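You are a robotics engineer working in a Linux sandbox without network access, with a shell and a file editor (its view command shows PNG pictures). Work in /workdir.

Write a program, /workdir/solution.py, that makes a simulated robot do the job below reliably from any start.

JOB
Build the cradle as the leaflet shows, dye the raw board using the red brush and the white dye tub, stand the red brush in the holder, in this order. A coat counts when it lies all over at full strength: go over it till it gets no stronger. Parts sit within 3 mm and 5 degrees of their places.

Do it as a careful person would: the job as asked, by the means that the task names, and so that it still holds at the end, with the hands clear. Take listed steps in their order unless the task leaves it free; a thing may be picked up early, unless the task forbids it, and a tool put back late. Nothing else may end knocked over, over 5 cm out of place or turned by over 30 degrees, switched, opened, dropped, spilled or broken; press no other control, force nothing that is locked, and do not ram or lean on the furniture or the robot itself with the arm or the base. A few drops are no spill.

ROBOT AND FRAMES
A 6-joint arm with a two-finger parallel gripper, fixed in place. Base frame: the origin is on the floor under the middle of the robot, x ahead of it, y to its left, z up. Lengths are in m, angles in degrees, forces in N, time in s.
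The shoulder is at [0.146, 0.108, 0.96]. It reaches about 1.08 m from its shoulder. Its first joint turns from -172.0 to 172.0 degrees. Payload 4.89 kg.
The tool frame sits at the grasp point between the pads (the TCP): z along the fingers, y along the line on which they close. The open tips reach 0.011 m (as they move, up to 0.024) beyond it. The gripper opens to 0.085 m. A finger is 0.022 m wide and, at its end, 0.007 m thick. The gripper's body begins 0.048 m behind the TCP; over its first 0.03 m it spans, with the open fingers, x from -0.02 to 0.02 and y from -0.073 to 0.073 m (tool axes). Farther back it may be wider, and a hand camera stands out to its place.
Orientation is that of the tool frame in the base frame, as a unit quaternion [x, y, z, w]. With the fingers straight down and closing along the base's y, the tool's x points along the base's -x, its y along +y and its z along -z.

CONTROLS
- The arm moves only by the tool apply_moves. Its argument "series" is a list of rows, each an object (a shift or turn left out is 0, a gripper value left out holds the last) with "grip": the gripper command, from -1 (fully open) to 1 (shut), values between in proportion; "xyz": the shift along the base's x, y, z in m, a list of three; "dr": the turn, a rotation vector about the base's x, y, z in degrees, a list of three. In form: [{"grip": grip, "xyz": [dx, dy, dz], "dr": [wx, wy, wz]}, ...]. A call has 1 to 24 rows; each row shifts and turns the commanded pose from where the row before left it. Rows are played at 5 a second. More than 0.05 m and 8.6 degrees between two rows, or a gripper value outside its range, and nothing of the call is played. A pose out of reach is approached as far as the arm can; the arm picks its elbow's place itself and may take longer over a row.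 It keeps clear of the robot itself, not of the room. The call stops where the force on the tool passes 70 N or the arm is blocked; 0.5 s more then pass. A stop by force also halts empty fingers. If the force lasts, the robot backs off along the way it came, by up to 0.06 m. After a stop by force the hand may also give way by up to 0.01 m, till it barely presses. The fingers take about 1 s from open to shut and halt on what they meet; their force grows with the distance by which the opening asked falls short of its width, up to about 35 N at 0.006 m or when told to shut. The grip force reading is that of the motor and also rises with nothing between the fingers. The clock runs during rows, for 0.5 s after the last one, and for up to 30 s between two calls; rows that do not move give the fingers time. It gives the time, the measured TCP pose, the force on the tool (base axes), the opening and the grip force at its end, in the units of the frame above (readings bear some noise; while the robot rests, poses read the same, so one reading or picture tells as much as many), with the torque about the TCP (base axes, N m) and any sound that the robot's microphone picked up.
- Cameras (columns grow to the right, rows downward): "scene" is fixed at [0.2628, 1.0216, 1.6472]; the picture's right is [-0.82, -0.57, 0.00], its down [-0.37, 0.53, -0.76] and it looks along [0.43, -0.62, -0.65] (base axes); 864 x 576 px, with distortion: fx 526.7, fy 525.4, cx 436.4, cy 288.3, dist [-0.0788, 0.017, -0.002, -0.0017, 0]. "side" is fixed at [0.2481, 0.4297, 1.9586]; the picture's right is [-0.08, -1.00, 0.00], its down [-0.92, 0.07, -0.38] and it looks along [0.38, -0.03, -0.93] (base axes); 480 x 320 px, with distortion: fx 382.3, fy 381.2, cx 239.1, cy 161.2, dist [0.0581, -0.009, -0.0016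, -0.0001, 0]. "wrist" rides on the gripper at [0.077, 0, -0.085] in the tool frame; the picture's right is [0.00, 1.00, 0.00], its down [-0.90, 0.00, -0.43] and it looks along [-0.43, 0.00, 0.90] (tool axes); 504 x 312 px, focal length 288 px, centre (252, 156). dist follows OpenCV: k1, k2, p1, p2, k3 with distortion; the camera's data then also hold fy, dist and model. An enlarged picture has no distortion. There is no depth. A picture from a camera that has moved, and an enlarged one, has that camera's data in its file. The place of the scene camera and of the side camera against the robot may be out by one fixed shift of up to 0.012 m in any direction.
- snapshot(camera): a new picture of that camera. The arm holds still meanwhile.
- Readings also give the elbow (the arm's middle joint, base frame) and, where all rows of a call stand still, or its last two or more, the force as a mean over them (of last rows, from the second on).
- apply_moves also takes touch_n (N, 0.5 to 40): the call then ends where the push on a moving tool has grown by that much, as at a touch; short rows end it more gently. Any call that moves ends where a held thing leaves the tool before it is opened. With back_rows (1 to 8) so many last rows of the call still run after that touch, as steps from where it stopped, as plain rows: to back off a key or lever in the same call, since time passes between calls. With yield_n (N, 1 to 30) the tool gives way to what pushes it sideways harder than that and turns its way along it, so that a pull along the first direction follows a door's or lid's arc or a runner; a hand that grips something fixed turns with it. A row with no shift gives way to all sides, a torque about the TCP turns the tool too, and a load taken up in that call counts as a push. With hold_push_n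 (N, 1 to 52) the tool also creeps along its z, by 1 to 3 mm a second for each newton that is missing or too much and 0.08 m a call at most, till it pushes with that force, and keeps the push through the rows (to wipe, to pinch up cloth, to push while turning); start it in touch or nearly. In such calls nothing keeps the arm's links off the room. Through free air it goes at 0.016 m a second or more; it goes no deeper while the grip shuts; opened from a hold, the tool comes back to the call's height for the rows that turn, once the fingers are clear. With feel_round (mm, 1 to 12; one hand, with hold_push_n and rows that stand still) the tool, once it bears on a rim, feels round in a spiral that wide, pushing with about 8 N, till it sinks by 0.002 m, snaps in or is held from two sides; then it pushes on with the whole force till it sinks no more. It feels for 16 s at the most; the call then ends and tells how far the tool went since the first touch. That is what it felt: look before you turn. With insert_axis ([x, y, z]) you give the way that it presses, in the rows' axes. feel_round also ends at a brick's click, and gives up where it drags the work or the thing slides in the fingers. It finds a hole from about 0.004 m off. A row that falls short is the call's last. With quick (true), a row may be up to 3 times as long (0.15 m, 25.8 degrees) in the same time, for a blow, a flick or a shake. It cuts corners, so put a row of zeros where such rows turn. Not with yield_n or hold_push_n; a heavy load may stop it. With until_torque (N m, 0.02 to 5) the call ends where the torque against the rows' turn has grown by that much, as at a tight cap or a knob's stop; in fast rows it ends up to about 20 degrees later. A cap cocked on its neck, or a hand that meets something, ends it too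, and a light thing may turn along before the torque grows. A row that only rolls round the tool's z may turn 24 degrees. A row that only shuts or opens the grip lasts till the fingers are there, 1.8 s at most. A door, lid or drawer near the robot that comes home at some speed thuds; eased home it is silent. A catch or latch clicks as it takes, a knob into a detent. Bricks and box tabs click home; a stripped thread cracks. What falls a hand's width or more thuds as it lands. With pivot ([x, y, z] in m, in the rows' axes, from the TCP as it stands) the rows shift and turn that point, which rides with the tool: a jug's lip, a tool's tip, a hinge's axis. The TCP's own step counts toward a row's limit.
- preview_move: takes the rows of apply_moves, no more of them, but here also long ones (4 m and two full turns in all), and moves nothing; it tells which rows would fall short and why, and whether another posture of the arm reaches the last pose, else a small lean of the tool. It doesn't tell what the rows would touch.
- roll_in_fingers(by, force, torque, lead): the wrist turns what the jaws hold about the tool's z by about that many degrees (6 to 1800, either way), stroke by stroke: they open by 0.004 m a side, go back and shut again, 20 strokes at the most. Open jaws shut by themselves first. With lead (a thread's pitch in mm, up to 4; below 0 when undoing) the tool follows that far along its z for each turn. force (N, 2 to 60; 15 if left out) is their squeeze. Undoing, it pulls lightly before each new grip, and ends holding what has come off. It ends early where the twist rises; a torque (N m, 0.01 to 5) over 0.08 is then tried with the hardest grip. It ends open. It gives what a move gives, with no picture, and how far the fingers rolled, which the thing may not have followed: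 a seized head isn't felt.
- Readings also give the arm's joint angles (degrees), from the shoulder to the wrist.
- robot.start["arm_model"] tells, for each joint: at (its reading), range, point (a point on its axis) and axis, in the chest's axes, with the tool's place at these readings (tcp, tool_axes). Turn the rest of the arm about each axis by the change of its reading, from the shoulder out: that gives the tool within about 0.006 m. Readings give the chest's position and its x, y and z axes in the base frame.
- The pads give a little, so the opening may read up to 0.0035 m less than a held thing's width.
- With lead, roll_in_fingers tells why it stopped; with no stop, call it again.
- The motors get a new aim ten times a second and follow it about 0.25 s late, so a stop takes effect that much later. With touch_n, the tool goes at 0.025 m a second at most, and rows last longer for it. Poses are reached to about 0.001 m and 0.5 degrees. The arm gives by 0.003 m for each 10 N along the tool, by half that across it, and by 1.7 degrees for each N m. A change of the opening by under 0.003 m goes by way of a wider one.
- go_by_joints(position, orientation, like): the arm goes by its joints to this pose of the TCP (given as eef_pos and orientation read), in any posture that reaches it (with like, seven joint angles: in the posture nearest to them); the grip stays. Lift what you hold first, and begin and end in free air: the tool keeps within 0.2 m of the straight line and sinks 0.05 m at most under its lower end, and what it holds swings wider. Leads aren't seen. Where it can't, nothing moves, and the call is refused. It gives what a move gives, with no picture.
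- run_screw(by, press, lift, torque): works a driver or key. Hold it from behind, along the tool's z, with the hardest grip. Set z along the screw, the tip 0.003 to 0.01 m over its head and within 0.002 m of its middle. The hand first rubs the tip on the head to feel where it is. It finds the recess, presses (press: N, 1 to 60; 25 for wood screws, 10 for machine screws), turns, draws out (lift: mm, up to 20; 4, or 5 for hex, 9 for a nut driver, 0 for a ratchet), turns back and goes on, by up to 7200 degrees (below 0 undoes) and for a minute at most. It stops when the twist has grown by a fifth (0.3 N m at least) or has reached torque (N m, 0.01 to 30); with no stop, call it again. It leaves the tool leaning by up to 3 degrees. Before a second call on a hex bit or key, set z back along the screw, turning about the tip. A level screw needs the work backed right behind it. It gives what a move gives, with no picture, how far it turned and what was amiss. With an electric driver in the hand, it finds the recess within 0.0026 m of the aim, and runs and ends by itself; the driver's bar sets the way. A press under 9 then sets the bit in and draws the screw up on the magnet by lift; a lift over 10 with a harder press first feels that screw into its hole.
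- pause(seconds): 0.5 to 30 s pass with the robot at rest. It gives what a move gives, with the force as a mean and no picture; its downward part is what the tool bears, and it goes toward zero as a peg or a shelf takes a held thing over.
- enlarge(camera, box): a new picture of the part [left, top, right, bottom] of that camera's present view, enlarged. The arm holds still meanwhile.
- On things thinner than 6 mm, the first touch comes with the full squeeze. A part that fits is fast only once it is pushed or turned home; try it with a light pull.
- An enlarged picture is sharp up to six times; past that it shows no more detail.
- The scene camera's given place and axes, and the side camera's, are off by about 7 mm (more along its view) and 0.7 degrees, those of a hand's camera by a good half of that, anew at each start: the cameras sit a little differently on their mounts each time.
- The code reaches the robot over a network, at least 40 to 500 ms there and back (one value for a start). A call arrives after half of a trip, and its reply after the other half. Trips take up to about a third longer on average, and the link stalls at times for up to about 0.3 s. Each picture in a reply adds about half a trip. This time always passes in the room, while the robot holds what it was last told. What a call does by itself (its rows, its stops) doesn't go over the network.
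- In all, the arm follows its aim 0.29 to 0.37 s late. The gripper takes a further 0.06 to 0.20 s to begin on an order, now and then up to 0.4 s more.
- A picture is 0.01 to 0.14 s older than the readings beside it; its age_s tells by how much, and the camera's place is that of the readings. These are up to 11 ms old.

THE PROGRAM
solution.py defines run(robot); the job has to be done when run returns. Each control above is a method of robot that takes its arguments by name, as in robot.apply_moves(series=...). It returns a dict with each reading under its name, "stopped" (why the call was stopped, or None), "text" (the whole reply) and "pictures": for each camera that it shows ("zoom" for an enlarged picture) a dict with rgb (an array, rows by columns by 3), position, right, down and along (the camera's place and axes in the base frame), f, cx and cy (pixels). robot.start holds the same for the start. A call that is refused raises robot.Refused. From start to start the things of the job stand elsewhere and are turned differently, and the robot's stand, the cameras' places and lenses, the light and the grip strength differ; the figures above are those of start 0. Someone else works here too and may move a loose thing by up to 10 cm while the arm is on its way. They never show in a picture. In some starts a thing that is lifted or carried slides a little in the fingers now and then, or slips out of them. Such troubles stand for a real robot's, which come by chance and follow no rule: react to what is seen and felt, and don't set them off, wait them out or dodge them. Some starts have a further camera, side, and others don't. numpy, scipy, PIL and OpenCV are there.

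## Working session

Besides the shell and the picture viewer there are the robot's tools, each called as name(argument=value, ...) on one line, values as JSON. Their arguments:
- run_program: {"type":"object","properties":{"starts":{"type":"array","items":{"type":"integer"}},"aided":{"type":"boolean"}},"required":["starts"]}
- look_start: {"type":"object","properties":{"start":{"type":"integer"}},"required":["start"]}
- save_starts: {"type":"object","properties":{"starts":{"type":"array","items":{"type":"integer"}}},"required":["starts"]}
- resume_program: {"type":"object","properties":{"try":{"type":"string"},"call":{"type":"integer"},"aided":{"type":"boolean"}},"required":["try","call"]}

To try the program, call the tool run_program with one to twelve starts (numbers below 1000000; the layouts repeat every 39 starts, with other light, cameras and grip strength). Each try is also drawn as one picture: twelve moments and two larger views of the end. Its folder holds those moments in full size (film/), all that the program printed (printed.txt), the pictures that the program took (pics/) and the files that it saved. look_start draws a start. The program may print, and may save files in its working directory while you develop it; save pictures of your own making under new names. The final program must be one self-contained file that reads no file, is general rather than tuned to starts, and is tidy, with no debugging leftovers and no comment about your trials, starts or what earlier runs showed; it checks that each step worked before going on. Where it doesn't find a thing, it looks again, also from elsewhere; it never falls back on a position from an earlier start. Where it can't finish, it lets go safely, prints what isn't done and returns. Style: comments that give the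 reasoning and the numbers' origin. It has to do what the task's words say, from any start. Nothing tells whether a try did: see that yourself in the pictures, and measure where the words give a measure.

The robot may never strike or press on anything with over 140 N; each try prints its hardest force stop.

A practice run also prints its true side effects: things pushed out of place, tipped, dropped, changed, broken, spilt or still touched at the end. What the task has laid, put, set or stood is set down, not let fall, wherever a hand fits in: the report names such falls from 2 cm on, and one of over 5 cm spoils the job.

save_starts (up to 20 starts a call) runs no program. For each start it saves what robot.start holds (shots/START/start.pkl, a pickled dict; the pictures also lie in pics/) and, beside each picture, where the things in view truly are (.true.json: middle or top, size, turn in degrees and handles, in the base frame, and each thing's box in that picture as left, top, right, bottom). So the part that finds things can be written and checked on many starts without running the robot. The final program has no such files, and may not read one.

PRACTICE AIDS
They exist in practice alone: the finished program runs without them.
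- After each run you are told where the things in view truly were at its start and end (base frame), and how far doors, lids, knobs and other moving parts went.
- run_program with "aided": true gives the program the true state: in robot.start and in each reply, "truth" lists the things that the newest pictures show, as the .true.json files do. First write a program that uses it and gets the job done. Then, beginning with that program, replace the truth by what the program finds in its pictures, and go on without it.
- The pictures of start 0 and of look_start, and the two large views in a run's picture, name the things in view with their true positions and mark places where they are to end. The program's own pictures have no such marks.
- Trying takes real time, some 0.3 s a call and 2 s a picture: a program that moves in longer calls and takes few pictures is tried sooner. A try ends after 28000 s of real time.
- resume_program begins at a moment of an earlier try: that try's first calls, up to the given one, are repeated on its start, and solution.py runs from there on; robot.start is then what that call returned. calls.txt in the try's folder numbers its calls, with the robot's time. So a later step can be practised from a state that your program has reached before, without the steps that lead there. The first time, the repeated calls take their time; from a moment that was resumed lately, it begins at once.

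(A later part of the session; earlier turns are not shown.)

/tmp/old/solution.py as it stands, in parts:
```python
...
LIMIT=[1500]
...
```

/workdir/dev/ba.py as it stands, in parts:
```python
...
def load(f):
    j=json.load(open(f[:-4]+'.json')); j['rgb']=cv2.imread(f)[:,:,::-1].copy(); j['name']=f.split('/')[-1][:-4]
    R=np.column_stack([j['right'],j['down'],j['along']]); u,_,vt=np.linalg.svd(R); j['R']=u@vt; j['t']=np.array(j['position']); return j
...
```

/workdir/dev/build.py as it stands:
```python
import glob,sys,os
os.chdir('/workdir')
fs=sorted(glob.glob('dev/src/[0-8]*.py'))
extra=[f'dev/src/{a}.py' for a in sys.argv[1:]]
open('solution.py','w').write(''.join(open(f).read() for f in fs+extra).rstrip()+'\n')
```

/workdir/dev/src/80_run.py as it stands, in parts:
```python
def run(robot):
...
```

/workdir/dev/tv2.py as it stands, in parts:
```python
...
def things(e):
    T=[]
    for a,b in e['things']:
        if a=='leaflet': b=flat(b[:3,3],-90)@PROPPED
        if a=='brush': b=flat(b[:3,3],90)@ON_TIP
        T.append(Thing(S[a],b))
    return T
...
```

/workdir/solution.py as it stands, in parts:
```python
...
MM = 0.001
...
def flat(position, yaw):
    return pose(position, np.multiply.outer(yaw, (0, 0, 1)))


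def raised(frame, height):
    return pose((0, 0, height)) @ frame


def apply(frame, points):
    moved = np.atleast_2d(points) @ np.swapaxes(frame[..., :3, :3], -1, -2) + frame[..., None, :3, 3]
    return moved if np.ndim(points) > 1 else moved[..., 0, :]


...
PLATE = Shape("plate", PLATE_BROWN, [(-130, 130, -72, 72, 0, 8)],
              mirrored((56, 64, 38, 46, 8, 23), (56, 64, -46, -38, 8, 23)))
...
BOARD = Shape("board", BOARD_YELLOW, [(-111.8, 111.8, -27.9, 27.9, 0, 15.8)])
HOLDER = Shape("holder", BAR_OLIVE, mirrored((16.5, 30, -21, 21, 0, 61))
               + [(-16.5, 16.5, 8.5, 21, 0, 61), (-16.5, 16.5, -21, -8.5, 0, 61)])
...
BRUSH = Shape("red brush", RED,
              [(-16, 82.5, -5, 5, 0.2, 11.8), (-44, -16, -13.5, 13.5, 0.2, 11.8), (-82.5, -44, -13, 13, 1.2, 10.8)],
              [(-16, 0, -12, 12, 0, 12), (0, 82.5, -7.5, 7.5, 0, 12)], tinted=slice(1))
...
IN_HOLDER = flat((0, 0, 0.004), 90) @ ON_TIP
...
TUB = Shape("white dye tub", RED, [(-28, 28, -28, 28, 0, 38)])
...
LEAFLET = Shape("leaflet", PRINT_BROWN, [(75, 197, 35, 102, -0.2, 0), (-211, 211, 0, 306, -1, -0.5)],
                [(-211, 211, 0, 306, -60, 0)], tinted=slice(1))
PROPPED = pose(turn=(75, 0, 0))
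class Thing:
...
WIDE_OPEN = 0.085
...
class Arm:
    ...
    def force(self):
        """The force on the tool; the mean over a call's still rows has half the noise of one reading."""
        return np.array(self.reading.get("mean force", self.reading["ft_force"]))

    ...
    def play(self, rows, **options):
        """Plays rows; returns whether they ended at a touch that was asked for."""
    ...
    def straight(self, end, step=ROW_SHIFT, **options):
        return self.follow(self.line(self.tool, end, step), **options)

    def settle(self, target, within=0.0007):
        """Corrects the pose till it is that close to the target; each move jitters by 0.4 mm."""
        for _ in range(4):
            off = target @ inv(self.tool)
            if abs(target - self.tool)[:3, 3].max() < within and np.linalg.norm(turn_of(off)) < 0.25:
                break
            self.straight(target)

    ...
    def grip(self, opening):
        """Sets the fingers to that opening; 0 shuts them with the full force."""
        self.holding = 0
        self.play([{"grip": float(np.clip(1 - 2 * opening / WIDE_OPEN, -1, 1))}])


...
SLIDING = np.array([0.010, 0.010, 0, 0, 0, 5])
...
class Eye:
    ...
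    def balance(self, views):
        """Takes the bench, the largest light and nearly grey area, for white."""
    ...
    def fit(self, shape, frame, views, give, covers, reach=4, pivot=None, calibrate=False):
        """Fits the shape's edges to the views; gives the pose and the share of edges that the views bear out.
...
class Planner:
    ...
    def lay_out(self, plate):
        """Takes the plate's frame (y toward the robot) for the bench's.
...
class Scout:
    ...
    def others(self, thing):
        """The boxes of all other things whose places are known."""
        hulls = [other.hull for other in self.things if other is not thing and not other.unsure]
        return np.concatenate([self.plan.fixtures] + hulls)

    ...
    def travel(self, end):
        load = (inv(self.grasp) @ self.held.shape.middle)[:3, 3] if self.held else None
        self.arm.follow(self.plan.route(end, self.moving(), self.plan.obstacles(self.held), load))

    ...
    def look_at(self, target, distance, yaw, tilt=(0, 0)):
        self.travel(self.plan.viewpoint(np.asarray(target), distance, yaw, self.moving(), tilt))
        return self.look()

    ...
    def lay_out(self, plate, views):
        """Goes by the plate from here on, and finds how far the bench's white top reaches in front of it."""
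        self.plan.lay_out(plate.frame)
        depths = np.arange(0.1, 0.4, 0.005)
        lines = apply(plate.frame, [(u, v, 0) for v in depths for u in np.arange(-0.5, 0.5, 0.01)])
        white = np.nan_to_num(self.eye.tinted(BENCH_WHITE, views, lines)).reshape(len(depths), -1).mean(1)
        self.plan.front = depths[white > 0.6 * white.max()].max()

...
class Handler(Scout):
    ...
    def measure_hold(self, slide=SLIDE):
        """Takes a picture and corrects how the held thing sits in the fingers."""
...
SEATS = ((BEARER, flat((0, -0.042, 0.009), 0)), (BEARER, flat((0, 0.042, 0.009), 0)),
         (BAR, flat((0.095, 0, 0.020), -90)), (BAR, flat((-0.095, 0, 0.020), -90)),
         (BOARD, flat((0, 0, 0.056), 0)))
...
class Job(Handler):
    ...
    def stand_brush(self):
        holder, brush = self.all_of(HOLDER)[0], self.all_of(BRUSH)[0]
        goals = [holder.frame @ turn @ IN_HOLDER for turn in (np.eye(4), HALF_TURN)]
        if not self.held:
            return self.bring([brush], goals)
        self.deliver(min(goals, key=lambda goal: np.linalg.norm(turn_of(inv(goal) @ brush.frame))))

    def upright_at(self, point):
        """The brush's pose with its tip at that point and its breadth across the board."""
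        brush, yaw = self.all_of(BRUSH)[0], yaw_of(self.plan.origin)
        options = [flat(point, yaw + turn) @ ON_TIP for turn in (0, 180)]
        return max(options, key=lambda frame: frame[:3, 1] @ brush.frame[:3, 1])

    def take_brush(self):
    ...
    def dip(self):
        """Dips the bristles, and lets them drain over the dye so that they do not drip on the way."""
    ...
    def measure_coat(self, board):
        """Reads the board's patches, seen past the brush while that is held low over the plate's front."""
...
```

View /workdir/dev/s.png

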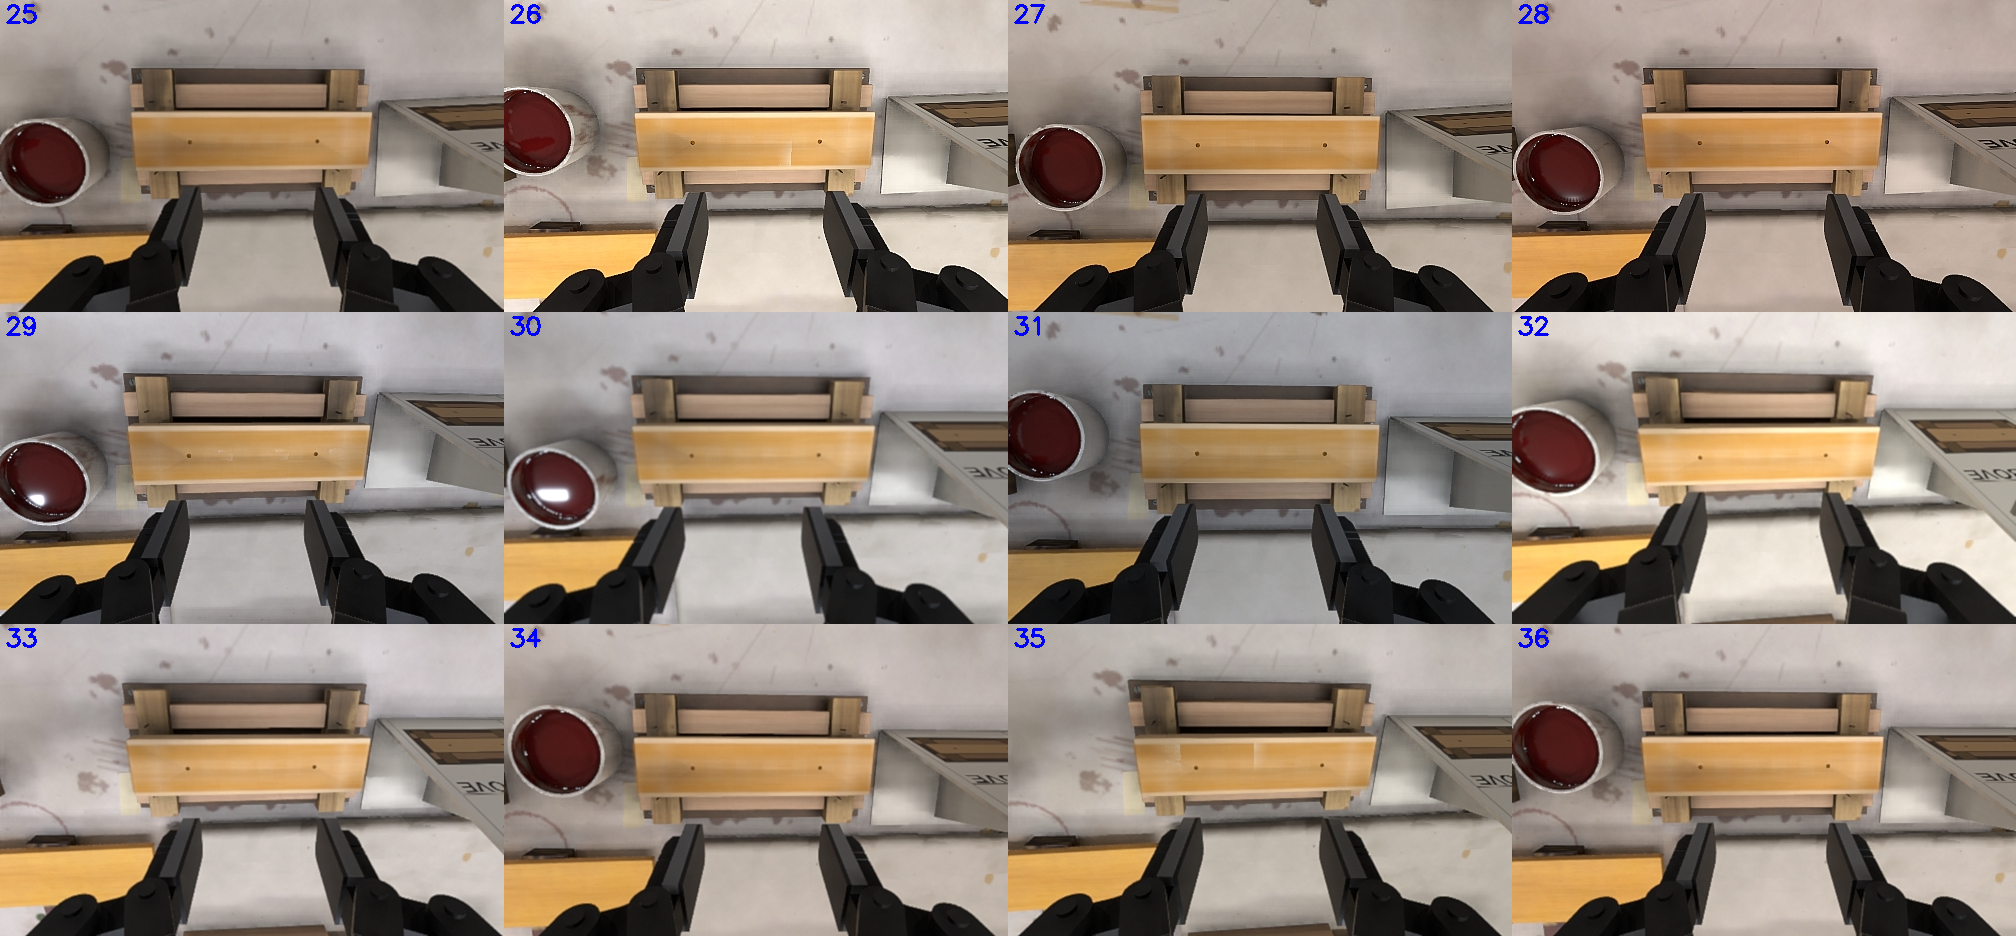

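View /workdir/runs/048_start33/film.png

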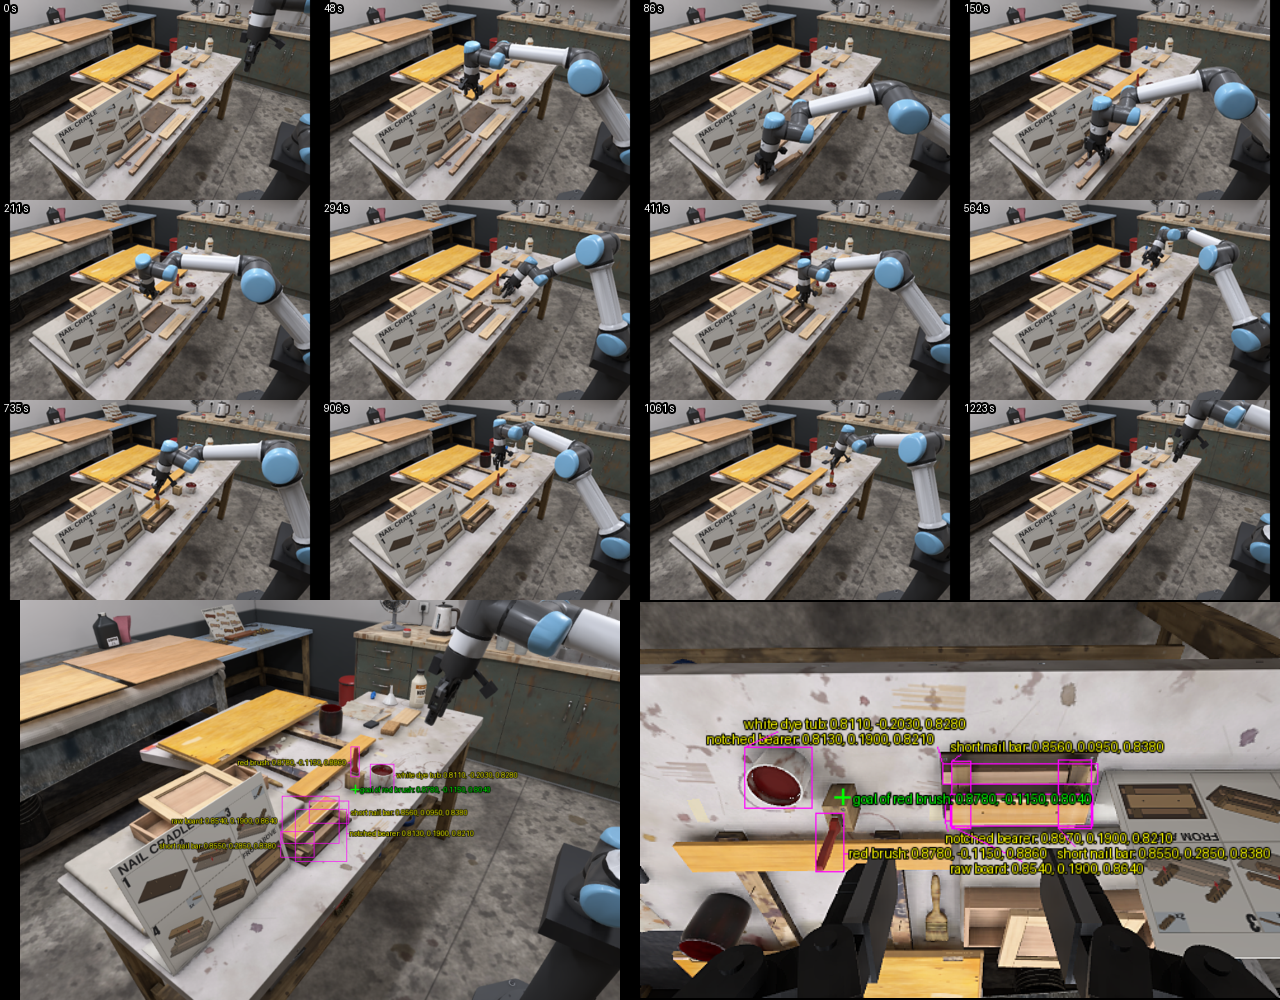

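```bash
cd /workdir; cat > dev/t39.py <<'EOF'
# rectified tops of the board, from the last pictures that show it
import sys,glob,json,re,cv2,numpy as np
def tops(run,c,k=4):
    out=[]
    for p in sorted(glob.glob(f'runs/{run}/pics/*wrist.png'),key=lambda p:int(p.split('/')[-1].split('_')[0]))[::-1]:
        d=json.load(open(p[:-3]+'json')); R=np.array([d['right'],d['down'],d['along']])
        u,v=np.meshgrid(np.arange(-0.125,0.125,0.0005),np.arange(-0.045,0.045,0.0005))
        P=(np.dstack([c[0]+v,c[1]+u,0*u+0.872])-d['position'])@R.T
        px=(d['f']*P[...,:2]/P[...,2:]+[d['cx']-.5,d['cy']-.5]).astype(np.float32)
        if px[30:-30,20:-20].min()<0 or px[30:-30,20:-20,0].max()>503 or px[30:-30,20:-20,1].max()>311: continue
        im=cv2.remap(cv2.imread(p),px,None,cv2.INTER_CUBIC); cv2.putText(im,run[4:]+' '+p.split('/')[-1][:3],(3,14),0,0.5,(255,0,0),1); out.append(im)
        if len(out)==k: break
    return np.hstack(out[::-1])
if __name__=='__main__':
    cv2.imwrite('dev/s.png',np.vstack([tops(a.split(':')[0],eval(a.split(':')[1])) for a in sys.argv[1:]]))
EOF
cat runs/048_start26/pics/004_wrist.json | head -c 500; python3 dev/t39.py 048_start26:0.805,0.14 048_start29:0.806,0.29 048_start35:0.855,0.289 048_start25:0.755,0.29 048_start28:0.805,0.19; cat dev/src/94_lane.py dev/src/95_offset.py; cat dev/mem.txt | head
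```

```text
_dye=Job.dye
def _dye2(self):
    _dye(self)
    if self.coated and not getattr(self,'extra',0):
        self.extra=1; b=self.occupant(*SEATS[-1])
        self.dip(); self.paint(b,0); self.measure_coat(b)
        self.dip(); self.paint(b,0.021); self.paint(b,-0.021); self.measure_coat(b)
Job.dye=_dye2
# test: the first lowering of each bearer and bar is aimed off on purpose
LIMIT[0]=900
_OFF=[]
_seat=Handler.seat; _settle=Arm.settle
def _bad_seat(self,goal):
    sh=self.held.shape
    if sh in(BEARER,BAR):
        k=len(_OFF); _OFF.append(1); rng=np.random.default_rng(k+int(abs(self.plan.origin[0,3])*1e4)); a=rng.uniform(0,2*np.pi); off=np.array([np.cos(a),np.sin(a)*0.8,0])*rng.uniform(2.8,3.6)*MM
        print('   aimed off by',(off*1000).round(1)); goal=goal@pose(off); self.arm.settle(raised(goal@self.grasp,self.arm.tool[2,3]-(goal@self.grasp)[2,3]))
    return _seat(self,goal)
Handler.seat=_bad_seat
def _nodye(self): self.coated=True
Job.dye=_nodye
348
331
324
323
323
557
666
705
791
839cat: runs/048_start26/pics/004_wrist.json: No such file or directory
```

View /workdir/dev/s.png

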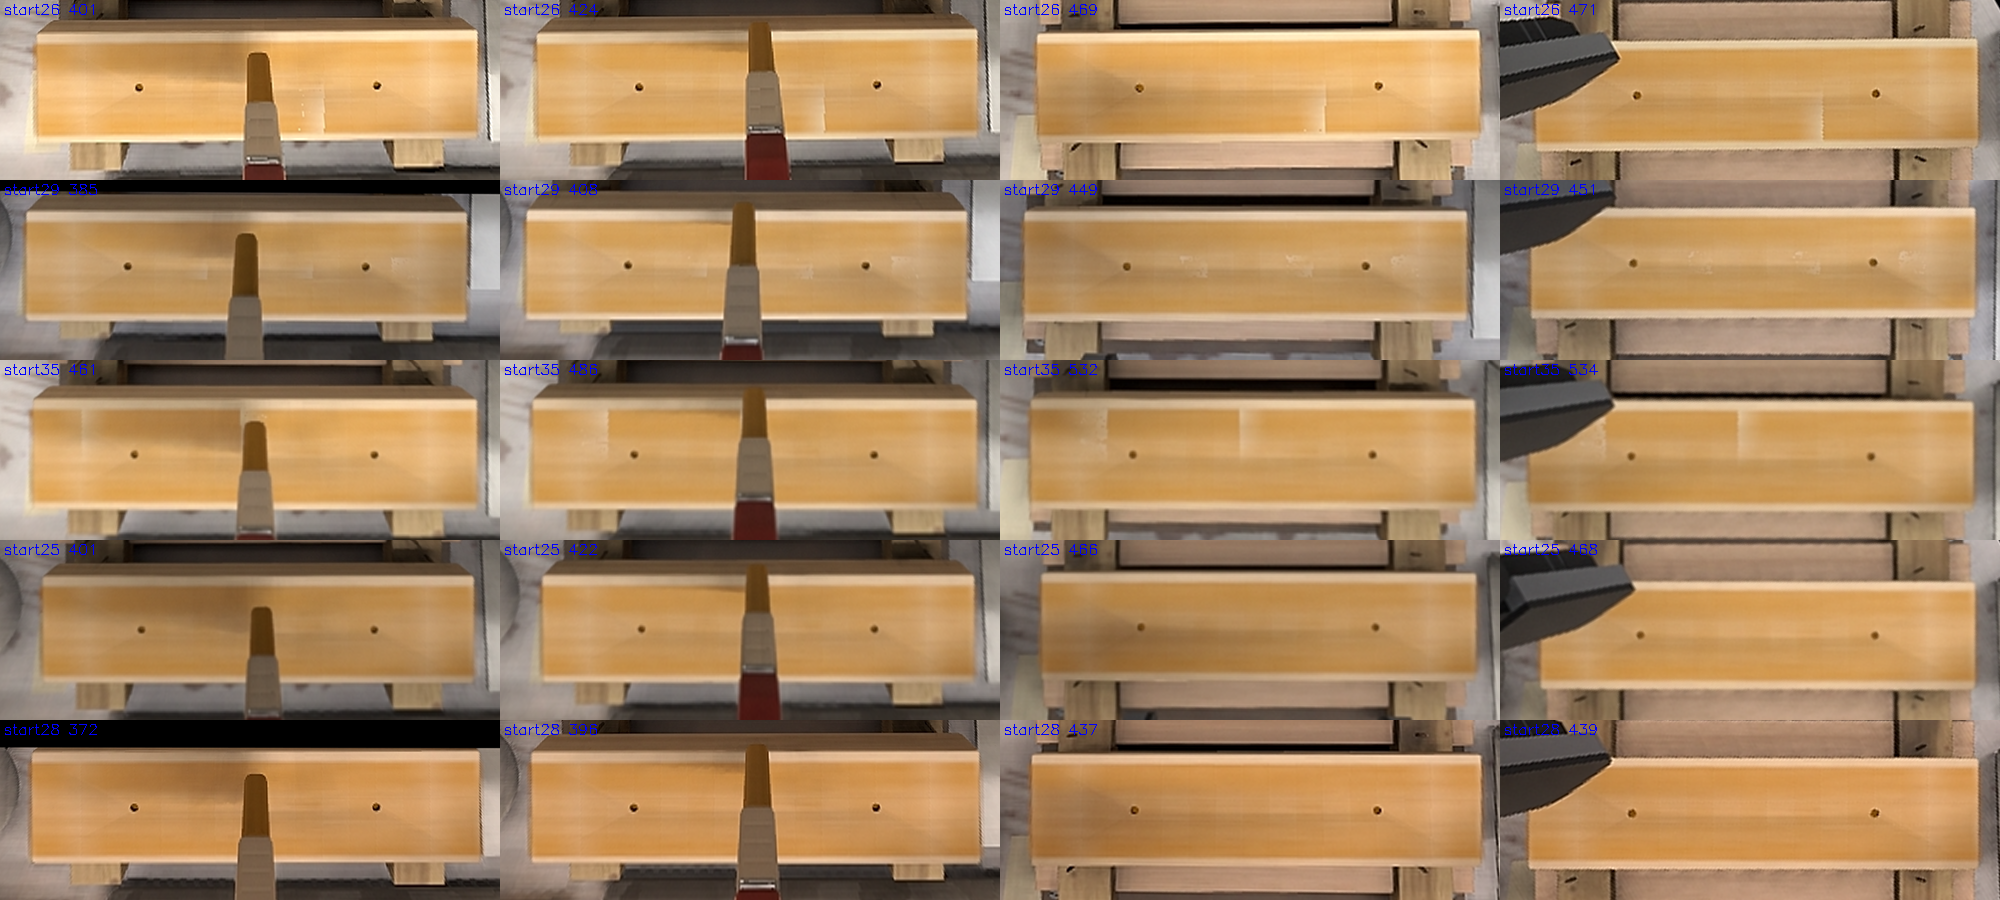

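```bash
cd /workdir; cat > dev/t40.py <<'EOF'
import sys,glob,json,re,cv2,numpy as np
def tops(run,c,res=0.0004):
    out=[]
    for p in sorted(glob.glob(f'runs/{run}/pics/*wrist.png'),key=lambda p:int(p.split('/')[-1].split('_')[0])):
        d=json.load(open(p[:-3]+'json')); R=np.array([d['right'],d['down'],d['along']])
        u,v=np.meshgrid(np.arange(-0.12,0.12,res),np.arange(-0.034,0.034,res))
        P=(np.dstack([c[0]+v,c[1]+u,0*u+0.872])-d['position'])@R.T
        px=(d['f']*P[...,:2]/P[...,2:]+[d['cx']-.5,d['cy']-.5]).astype(np.float32)
        if px[30:-30,30:-30].min()<0 or px[30:-30,30:-30,0].max()>503 or px[30:-30,30:-30,1].max()>311: continue
        im=cv2.remap(cv2.imread(p),px,None,cv2.INTER_CUBIC); cv2.putText(im,run[9:]+' '+p.split('/')[-1][:3],(3,12),0,0.45,(255,0,0),1); out.append(im)
    return out
if __name__=='__main__':
    k=int(sys.argv[1])
    cv2.imwrite('dev/s.png',np.hstack([np.vstack(tops(a.split(':')[0],eval(a.split(':')[1]))[-k:]) for a in sys.argv[2:]]))
EOF
python3 dev/t40.py 11 048_start26:0.805,0.14 048_start29:0.806,0.29 048_start35:0.855,0.289
```

```text
(no output)
```

View /workdir/dev/s.png

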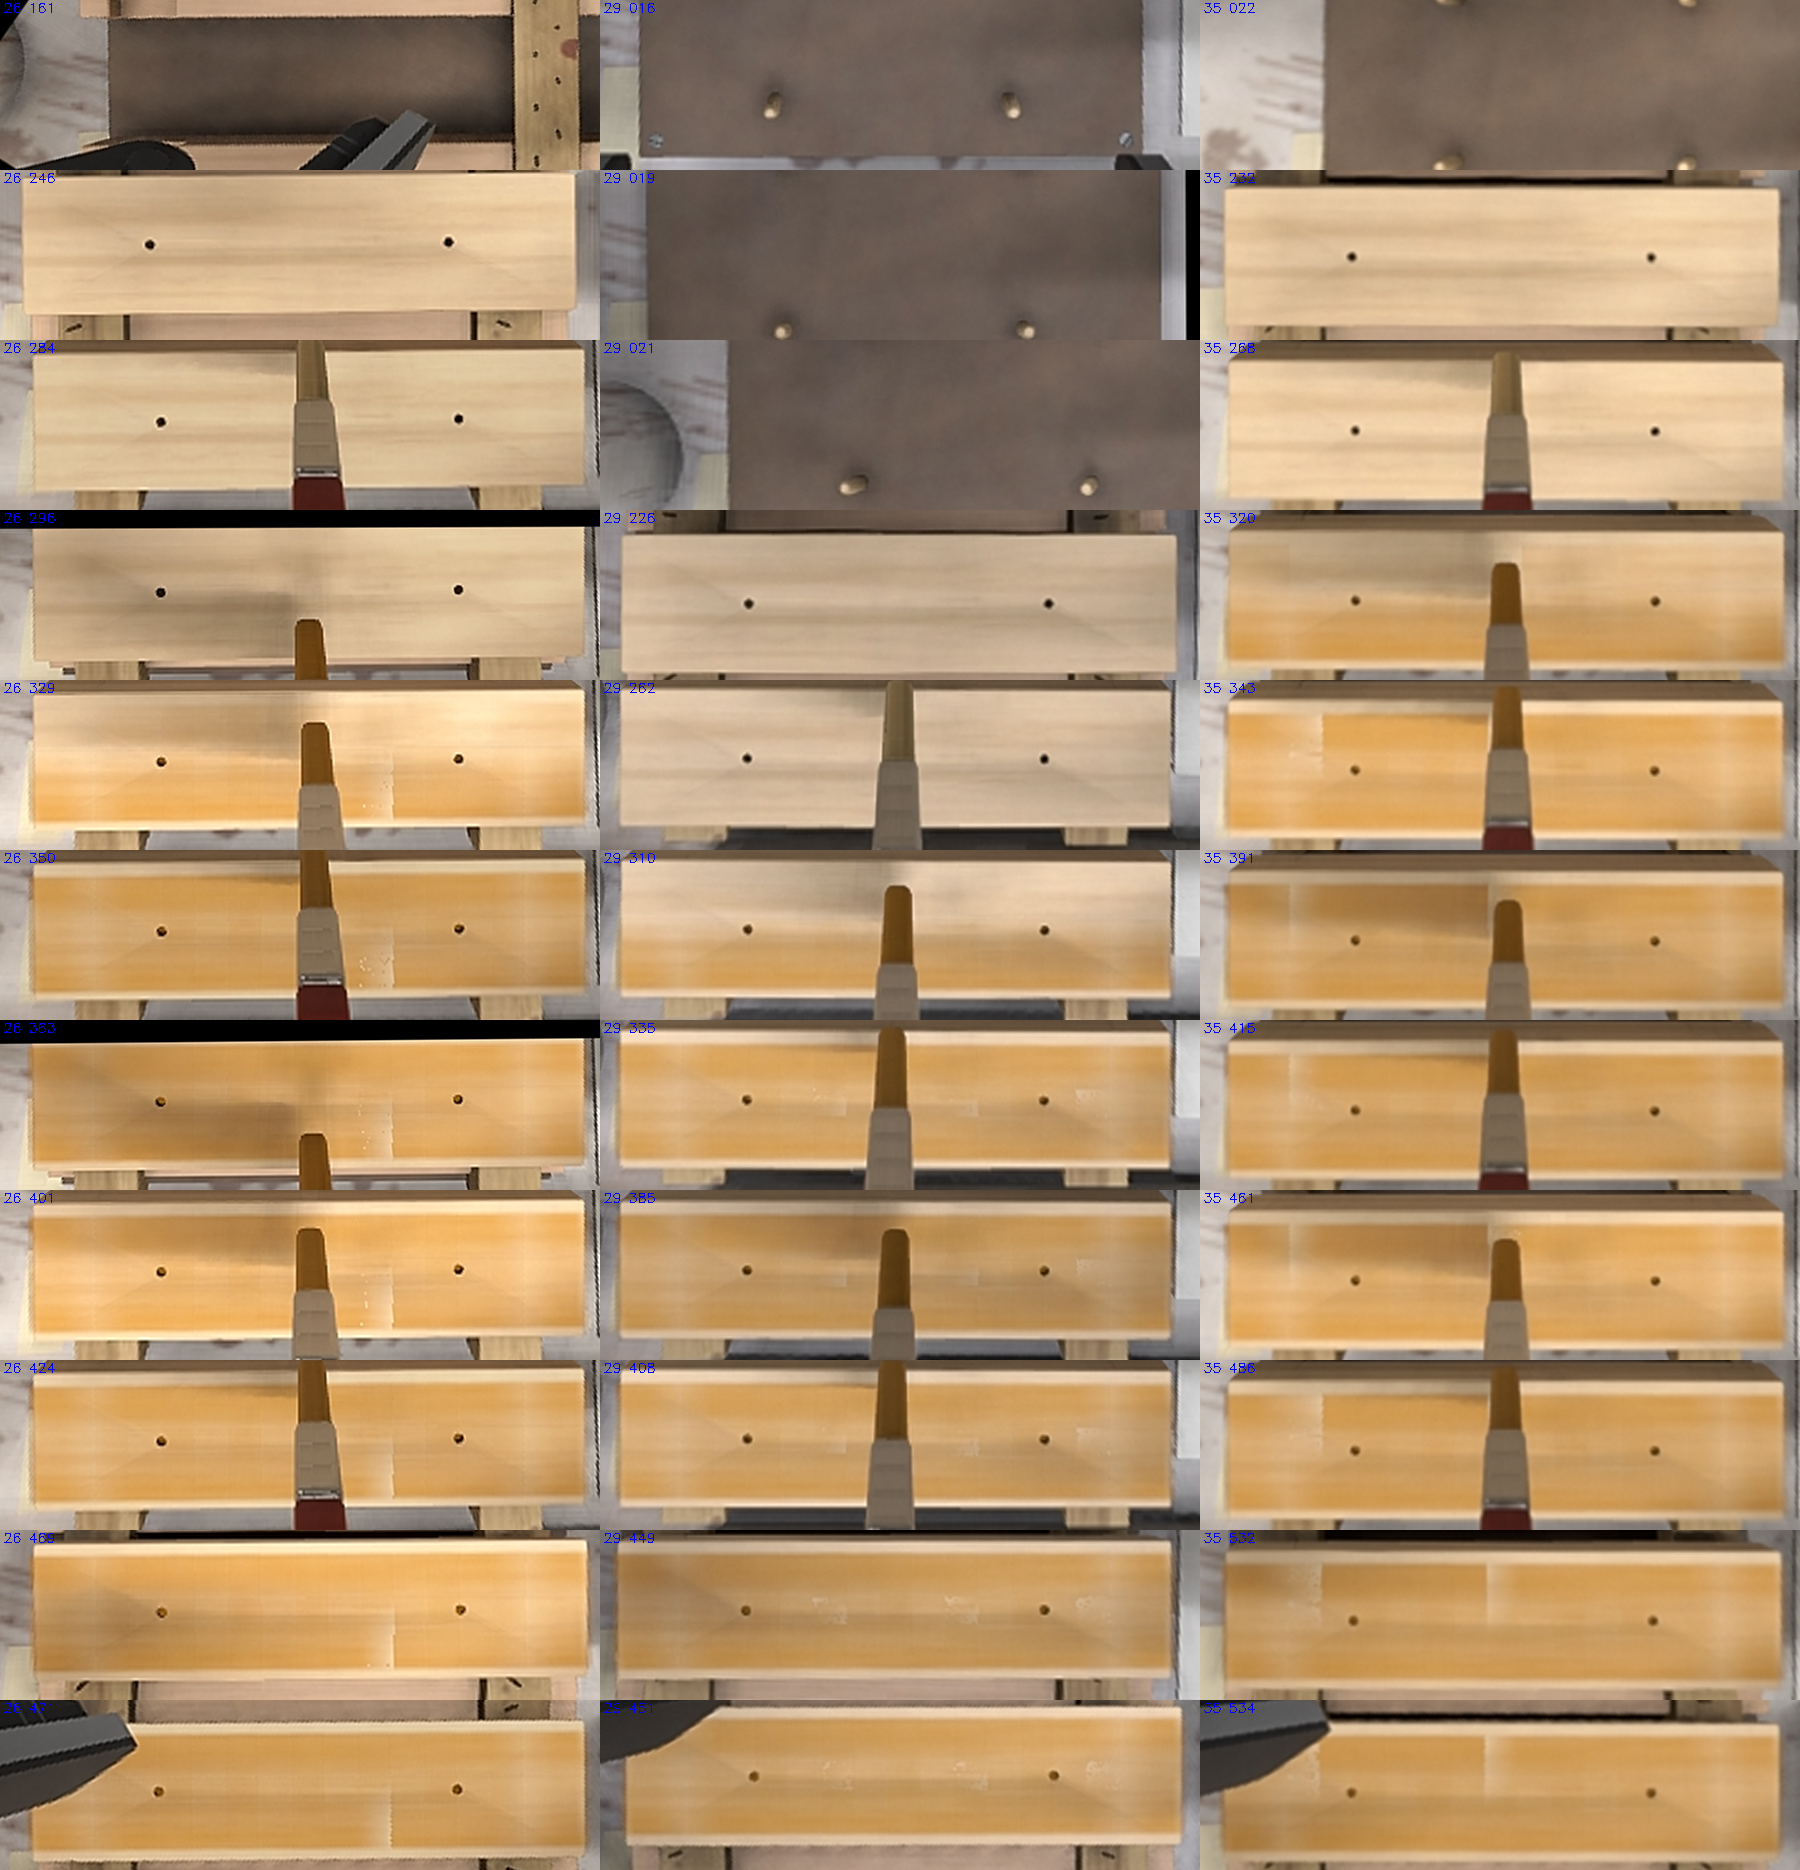

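```bash
cd /workdir; cat dev/src/99_state.py; tail -3 runs/048_start26/calls.txt runs/048_start35/calls.txt runs/048_start29/calls.txt; ls runs | sed 's/_start.*//' | uniq | tr '\n' ' '; grep -l "_dye2" runs/*/solution.py
```

```text
_S={'things': [('plate', [[0.0009461660929901981, -0.9999995523847621, 0.0, 0.8551699728820378], [0.9999995523847622, 0.0009461660929902003, 0.0, 0.188920275502151], [0.0, 0.0, 1.0000000000000002, 0.7994782812358864], [0.0, 0.0, 0.0, 1.0]], False), ('leaflet', [[0.009438326722112459, 0.2588075167852217, -0.9658828020231821, 0.8107270171135946], [-0.9999554580023482, 0.002442818709582718, -0.00911672353784266, 0.546036743432079], [0.0, 0.965925826289068, 0.2588190451025206, 0.7994782812358864], [0.0, 0.0, 0.0, 1.0]], False), ('holder', [[-0.999999593191213, 0.000902007432371879, 0.0, 0.8782619894040515], [-0.0009020074323718851, -0.999999593191213, 0.0, -0.11601476785496359], [0.0, 0.0, 0.9999999999999998, 0.7994782812358864], [0.0, 0.0, 0.0, 1.0]], False), ('red brush', [[0.00033103760710144947, 0.9999730023427059, 0.007340640286627361, 0.8584525844788304], [0.005133823416901236, -0.007342243395630545, 0.999959866854187, -0.161564139310998], [0.999986767048058, -0.00029333877052201997, -0.005136115374380463, 0.963768634862495], [0.0, 0.0, 0.0, 1.0]], True), ('white dye tub', [[-0.5705841896236719, 0.8212391141144567, 0.0, 0.8617517897270546], [-0.8212391141144569, -0.5705841896236717, 0.0, -0.22704002293364164], [0.0, 0.0, 0.9999999999999997, 0.7994782812358864], [0.0, 0.0, 0.0, 1.0]], False), ('board', [[-0.00036963028898592576, 0.9999999316867225, -3.6417411873323035e-19, 0.8556507763594662], [-0.9999999316867221, -0.00036963028898594625, -7.053569021127786e-20, 0.1892356618106192], [-3.456150447133863e-18, 7.229993840265406e-19, 1.0, 0.8554782812358864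], [0.0, 0.0, 0.0, 1.0]], False), ('bearer', [[-0.0026863701549204393, 0.9999963917011849, -2.5652199408343665e-19, 0.8971702774587691], [-0.9999963917011849, -0.002686370154920438, -1.4374650321128076e-19, 0.18947346936140946], [-7.597482474444497e-17, 2.0155684359113353e-17, 1.0000000000000002, 0.8084782812358865], [0.0, 0.0, 0.0, 1.0]], False), ('bearer', [[-0.0023448365820842192, 0.9999972508669228, -2.770137971186188e-19, 0.8131309094612593], [-0.9999972508669231, -0.002344836582084222, 5.926400531186928e-19, 0.1895185528617955], [1.2323339571845207e-16, -5.8763310101087344e-18, 1.0, 0.8084782812358865], [0.0, 0.0, 0.0, 1.0]], False), ('nail bar', [[0.9999962722332835, 0.0027304797265520903, 6.23655740131215e-19, 0.8553854750059308], [-0.0027304797265520465, 0.9999962722332835, 1.280949898041973e-20, 0.09380550083309623], [8.102235258037798e-18, 8.284501246216847e-20, 1.0000000000000002, 0.8194782812358864], [0.0, 0.0, 0.0, 1.0]], False), ('nail bar', [[0.9999851553629667, -0.0054487662551419664, -6.554988562039338e-19, 0.8549249475285228], [0.005448766255141969, 0.9999851553629668, -8.375673532171391e-19, 0.2835632135428926], [5.140268151815489e-17, 6.4826623038475704e-18, 1.0, 0.8194782812358865], [0.0, 0.0, 0.0, 1.0]], False)], 'held': None, 'correction': [[0.999998922812604, -0.0006792254668776179, -0.0013011634780537489, 0.0017732843318062123], [0.000677508579771929, 0.9999988999660209, -0.0013194881098773593, -0.0001659990726535889], [0.001302058276657182, 0.001318605139121331, 0.9999982829608914, 0.0020842320553577046], [0.0, 0.0, 0.0, 1.0]], 'white': [0.030431747436523438, 0.03637266159057617, 5.432474136352539], 'mount': [[0.00020984395523794897, -0.9020326600619475, -0.4316677381355728, 0.07690000000000002], [0.9999999432108373, 7.545028054643452e-05, 0.0003284593995135088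, -0.0011000000000000454], [-0.00026371165392033435, -0.431667782546743, 0.9020326246690532, -0.08370000000000011], [0.0, 0.0, 0.0, 1.0]], 'origin': [[0.0009461660929901981, -0.9999995523847621, 0.0, 0.8551699728820378], [0.9999995523847622, 0.0009461660929902003, 0.0, 0.188920275502151], [0.0, 0.0, 1.0000000000000002, 0.7994782812358864], [0.0, 0.0, 0.0, 1.0]]}
_SH={s.name:s for s in (PLATE,LEAFLET,HOLDER,BRUSH,TUB,BOARD,BEARER,BAR)}
def _eye_init(self,robot,arm):
    self.robot,self.arm=robot,arm; self.given_mount=np.array(_S['mount']); self.correction=np.array(_S['correction']); self.white=np.array(_S['white'],np.float32); self.random=np.random.default_rng(0)
Eye.__init__=_eye_init
def _survey(self):
    self.plan.lay_out(np.array(_S['origin'])); self.plan.front=0.2; LIMIT[0]=self.arm.reading['clock']+700
    for n,f,u in _S['things']:
        t=Thing(_SH[n],np.array(f)); t.unsure=u; self.things.append(t)
    self.coated=True
Scout.survey=_survey
002 004 005 006 007 008 009 010 011 012 013 014 015 016 017 018 019 020 021 022 023 024 025 026 027 028 029 030 031 032 041 042 043 044 045 046 047 048 runs/019_start1/solution.py
runs/019_start2/solution.py
runs/019_start3/solution.py
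runs/019_start4/solution.py
runs/019_start5/solution.py
runs/019_start6/solution.py
runs/019_start7/solution.py
runs/019_start8/solution.pytail: option used in invalid context -- 3
```

```bash
cd /workdir; for n in 26 29 35; do tail -n 2 runs/048_start$n/calls.txt; done; cat > dev/src/98_coat.py <<'EOF'
# test: from a finished job, does more and other brushing change the coat?
LIMIT[0]=9999
_C,_TUB,_MARKS=__ARGS__
def _coat_work(s):
    O=flat((*_C,0.8),90); H=flat((_C[0]+0.0228,_C[1]-0.305,0.8),0); arm=s.arm
    s.things+=[Thing(PLATE,O),Thing(LEAFLET,O@flat((0.361,0.05,0),180)@PROPPED),Thing(HOLDER,H),Thing(BRUSH,H@IN_HOLDER),Thing(TUB,flat((*_TUB,0.8),0))]+[Thing(sh,O@seat) for sh,seat in SEATS]
    s.plan.lay_out(O); s.plan.front=0.2; board=s.things[-1]; arm.grip(WIDE_OPEN)
    V=[s.look_at(board.place,0.32,yaw,tilt) for yaw,tilt in ((90,(25,0)),(90,(0,0)),(0,(0,-20)),(-90,(0,0)),(-90,(-25,0)))]
    s.eye.balance(V)
    for t in s.things: t.unsure=False
    for reach in (8,6,3): print(s.eye.fit(BOARD,board.frame,V,0.05*SLIDING,s.others(board),reach,calibrate=True)[1])
    s.take_brush()
    def tool(x,y,h): return s.upright_at(apply(board.frame,(x,y,BOARD.size[2]+h)))@s.grasp
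    def stroke(points,step=0.006,push=5):
        s.dip(); x,y=points[0]; s.travel(tool(x,y,0.02)); s.measure_hold(); free=arm.force[2]; arm.settle(tool(x,y,0.004),MM)
        for _ in range(20):
            if arm.force[2]-free>1.5: break
            arm.straight(tool(x,y,arm.tool[2,3]-tool(x,y,0)[2,3]-MM))
        for x,y in points[1:]:
            aim=tool(x,y,0); aim[2,3]=arm.tool[2,3]; arm.straight(aim,step,hold_push_n=push,insert_axis=[0,0,-1])
        arm.straight(raised(arm.tool,0.02),0.01)
    print('base'); s.measure_coat(board)
    for m in _MARKS: stroke([(m+dx,y) for dx in(-0.006,0,0.006) for y in(-0.017,0.017)]+[(m+dx,y) for y in(0.014,-0.014) for dx in (-0.02,0.02,-0.02,0.02)],0.003)
    print('marks'); s.measure_coat(board)
    for y in (0.024,-0.024,0): stroke([(x*0.108,y) for x in (0,.7,1,0,-.7,-1,0,.7,1,0,-.7,-1,0)],0.008,3.5)
    print('edges'); s.measure_coat(board)
    s.dip(); s.travel(tool(0,0.047,0.02)); s.measure_hold(); free=arm.force; arm.settle(tool(0,0.046,0.005),MM); arm.settle(tool(0,0.046,-0.011),MM); y=0.046
    while y>0.036 and np.linalg.norm((arm.force-free)[:2])<0.7: y-=0.0007; arm.straight(tool(0,y,-0.011)); arm.play([{}]*6)
    print('side at',y,arm.force-free)
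    for x in (0.03,0.06,0.03,0,-0.03,-0.06,-0.03,0,0.03,0.06,0): arm.straight(tool(x,y,-0.011),0.006); y-=0.0002
    arm.straight(tool(0,0.046,-0.011)); arm.straight(tool(0,0.046,0.03))
    with contextlib.suppress(Trouble): s.measure_coat(board)
    s.stand_brush()
    for yaw,tilt in ((0,(0,0)),(0,(0,-35))): s.look_at(board.centre,0.2,yaw,tilt)
    return []
Job.work=_coat_work
EOF
python3 dev/build.py 90_dev 98_coat; sed -i 's/__ARGS__/(0.8552,0.29),(0.868,-0.128),(-0.079,-0.003)/' solution.py; python3 -c "import solution"
```

```text
419 965.0 s snapshot
420 969.9 s apply_moves
401 792.8 s snapshot
402 797.1 s apply_moves
479 995.7 s snapshot
480 1000.1 s apply_moves
```

resume_program(try="048_start35", call=479, aided=true)

```text
start 35: the program ran to its end; ended at 1721 s after 307 calls; force stops 0; side effects: none; picture: runs/049_start35/film.png
truly, at the start (base frame, m): notched bearer middle [0.714, 0.602, 0.812], turned -96.0 degrees; short nail bar middle [0.699, 0.032, 0.818], turned -9.0 degrees; notched bearer middle [0.783, 0.626, 0.812], turned -89.0 degrees; short nail bar middle [0.791, 0.068, 0.818], turned 10.0 degrees; raw board middle [0.714, 0.291, 0.808], turned -92.0 degrees; red brush middle [0.878, -0.015, 0.886], turned -90.0 degrees; white dye tub middle [0.868, -0.128, 0.828], turned 51.0 degrees; holder top [0.878, -0.015, 0.804], turned -90.0 degrees
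truly, at the end (base frame, m): notched bearer middle [0.897, 0.29, 0.821], turned -90.0 degrees; short nail bar middle [0.855, 0.385, 0.838], turned -90.0 degrees; notched bearer middle [0.813, 0.29, 0.821], turned -90.0 degrees; short nail bar middle [0.855, 0.195, 0.838], turned -90.0 degrees; raw board middle [0.858, 0.289, 0.864], turned -90.0 degrees; red brush middle [0.878, -0.019, 0.887], turned -90.0 degrees; white dye tub middle [0.868, -0.128, 0.828], turned 51.0 degrees; holder top [0.878, -0.015, 0.804], turned -90.0 degrees
Done: cradle built, board dyed, brush in its holder. | setbacks 0
```

```bash
cd /workdir; grep -v -E "hold|sight" runs/049_start35/log.txt | cut -c1-150; python3 - <<'EOF'
import sys; sys.path[:0]=['dev']
import pickle,cv2,numpy as np
L=pickle.load(open('runs/049_start35/log.pkl','rb'))
ims=[]
for i,e in enumerate(L):
    if i>=len(L)-2 or (e['tag']=='measure_hold' and f'coat #{i} ' in open('runs/049_start35/log.txt').read()):
        im=cv2.imdecode(e['pic']['png'],1); im=cv2.resize(im[30:230],None,fx=1.8,fy=1.8,interpolation=cv2.INTER_CUBIC); cv2.putText(im,str(i),(5,22),0,0.8,(255,0,0),2); ims.append(im)
if len(ims)%2: ims.append(0*ims[0])
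cv2.imwrite('dev/s.png',np.vstack([np.hstack(ims[i:i+2]) for i in range(0,len(ims),2)]))
EOF
```

```text
0.9087176042722722
0.9084848963721277
0.9087764791042965
take red brush t=1042.5 cost 0.7 roll 0 w 0.012 at [58. 15.  6.] z [ 0.43  0.02 -0.9 ]
base
   coat #12 [50, 53, 55, 54, 52, 50, 47, 48, 50, 48, 54, 54, 53, 53, 52, 51]
marks
   coat #17 [51, 53, 55, 53, 52, 50, 48, 48, 53, 52, 56, 55, 55, 55, 54, 51]
edges
   coat #24 [51, 53, 55, 53, 52, 50, 48, 49, 53, 53, 57, 57, 55, 55, 54, 52]
side at 0.039700000000000006 [-0.83 -0.33 -0.12]
   coat #27 [47, 49, 51, 50, 49, 47, 45, 46, 43, 35, 46, 46, 44, 44, 43, 42]
   pressed left 0.6 off [-0.2  0.1] F [-0.35  0.26  3.64]
   seat True left 0.6 F [-0.35  0.26  3.64]
```

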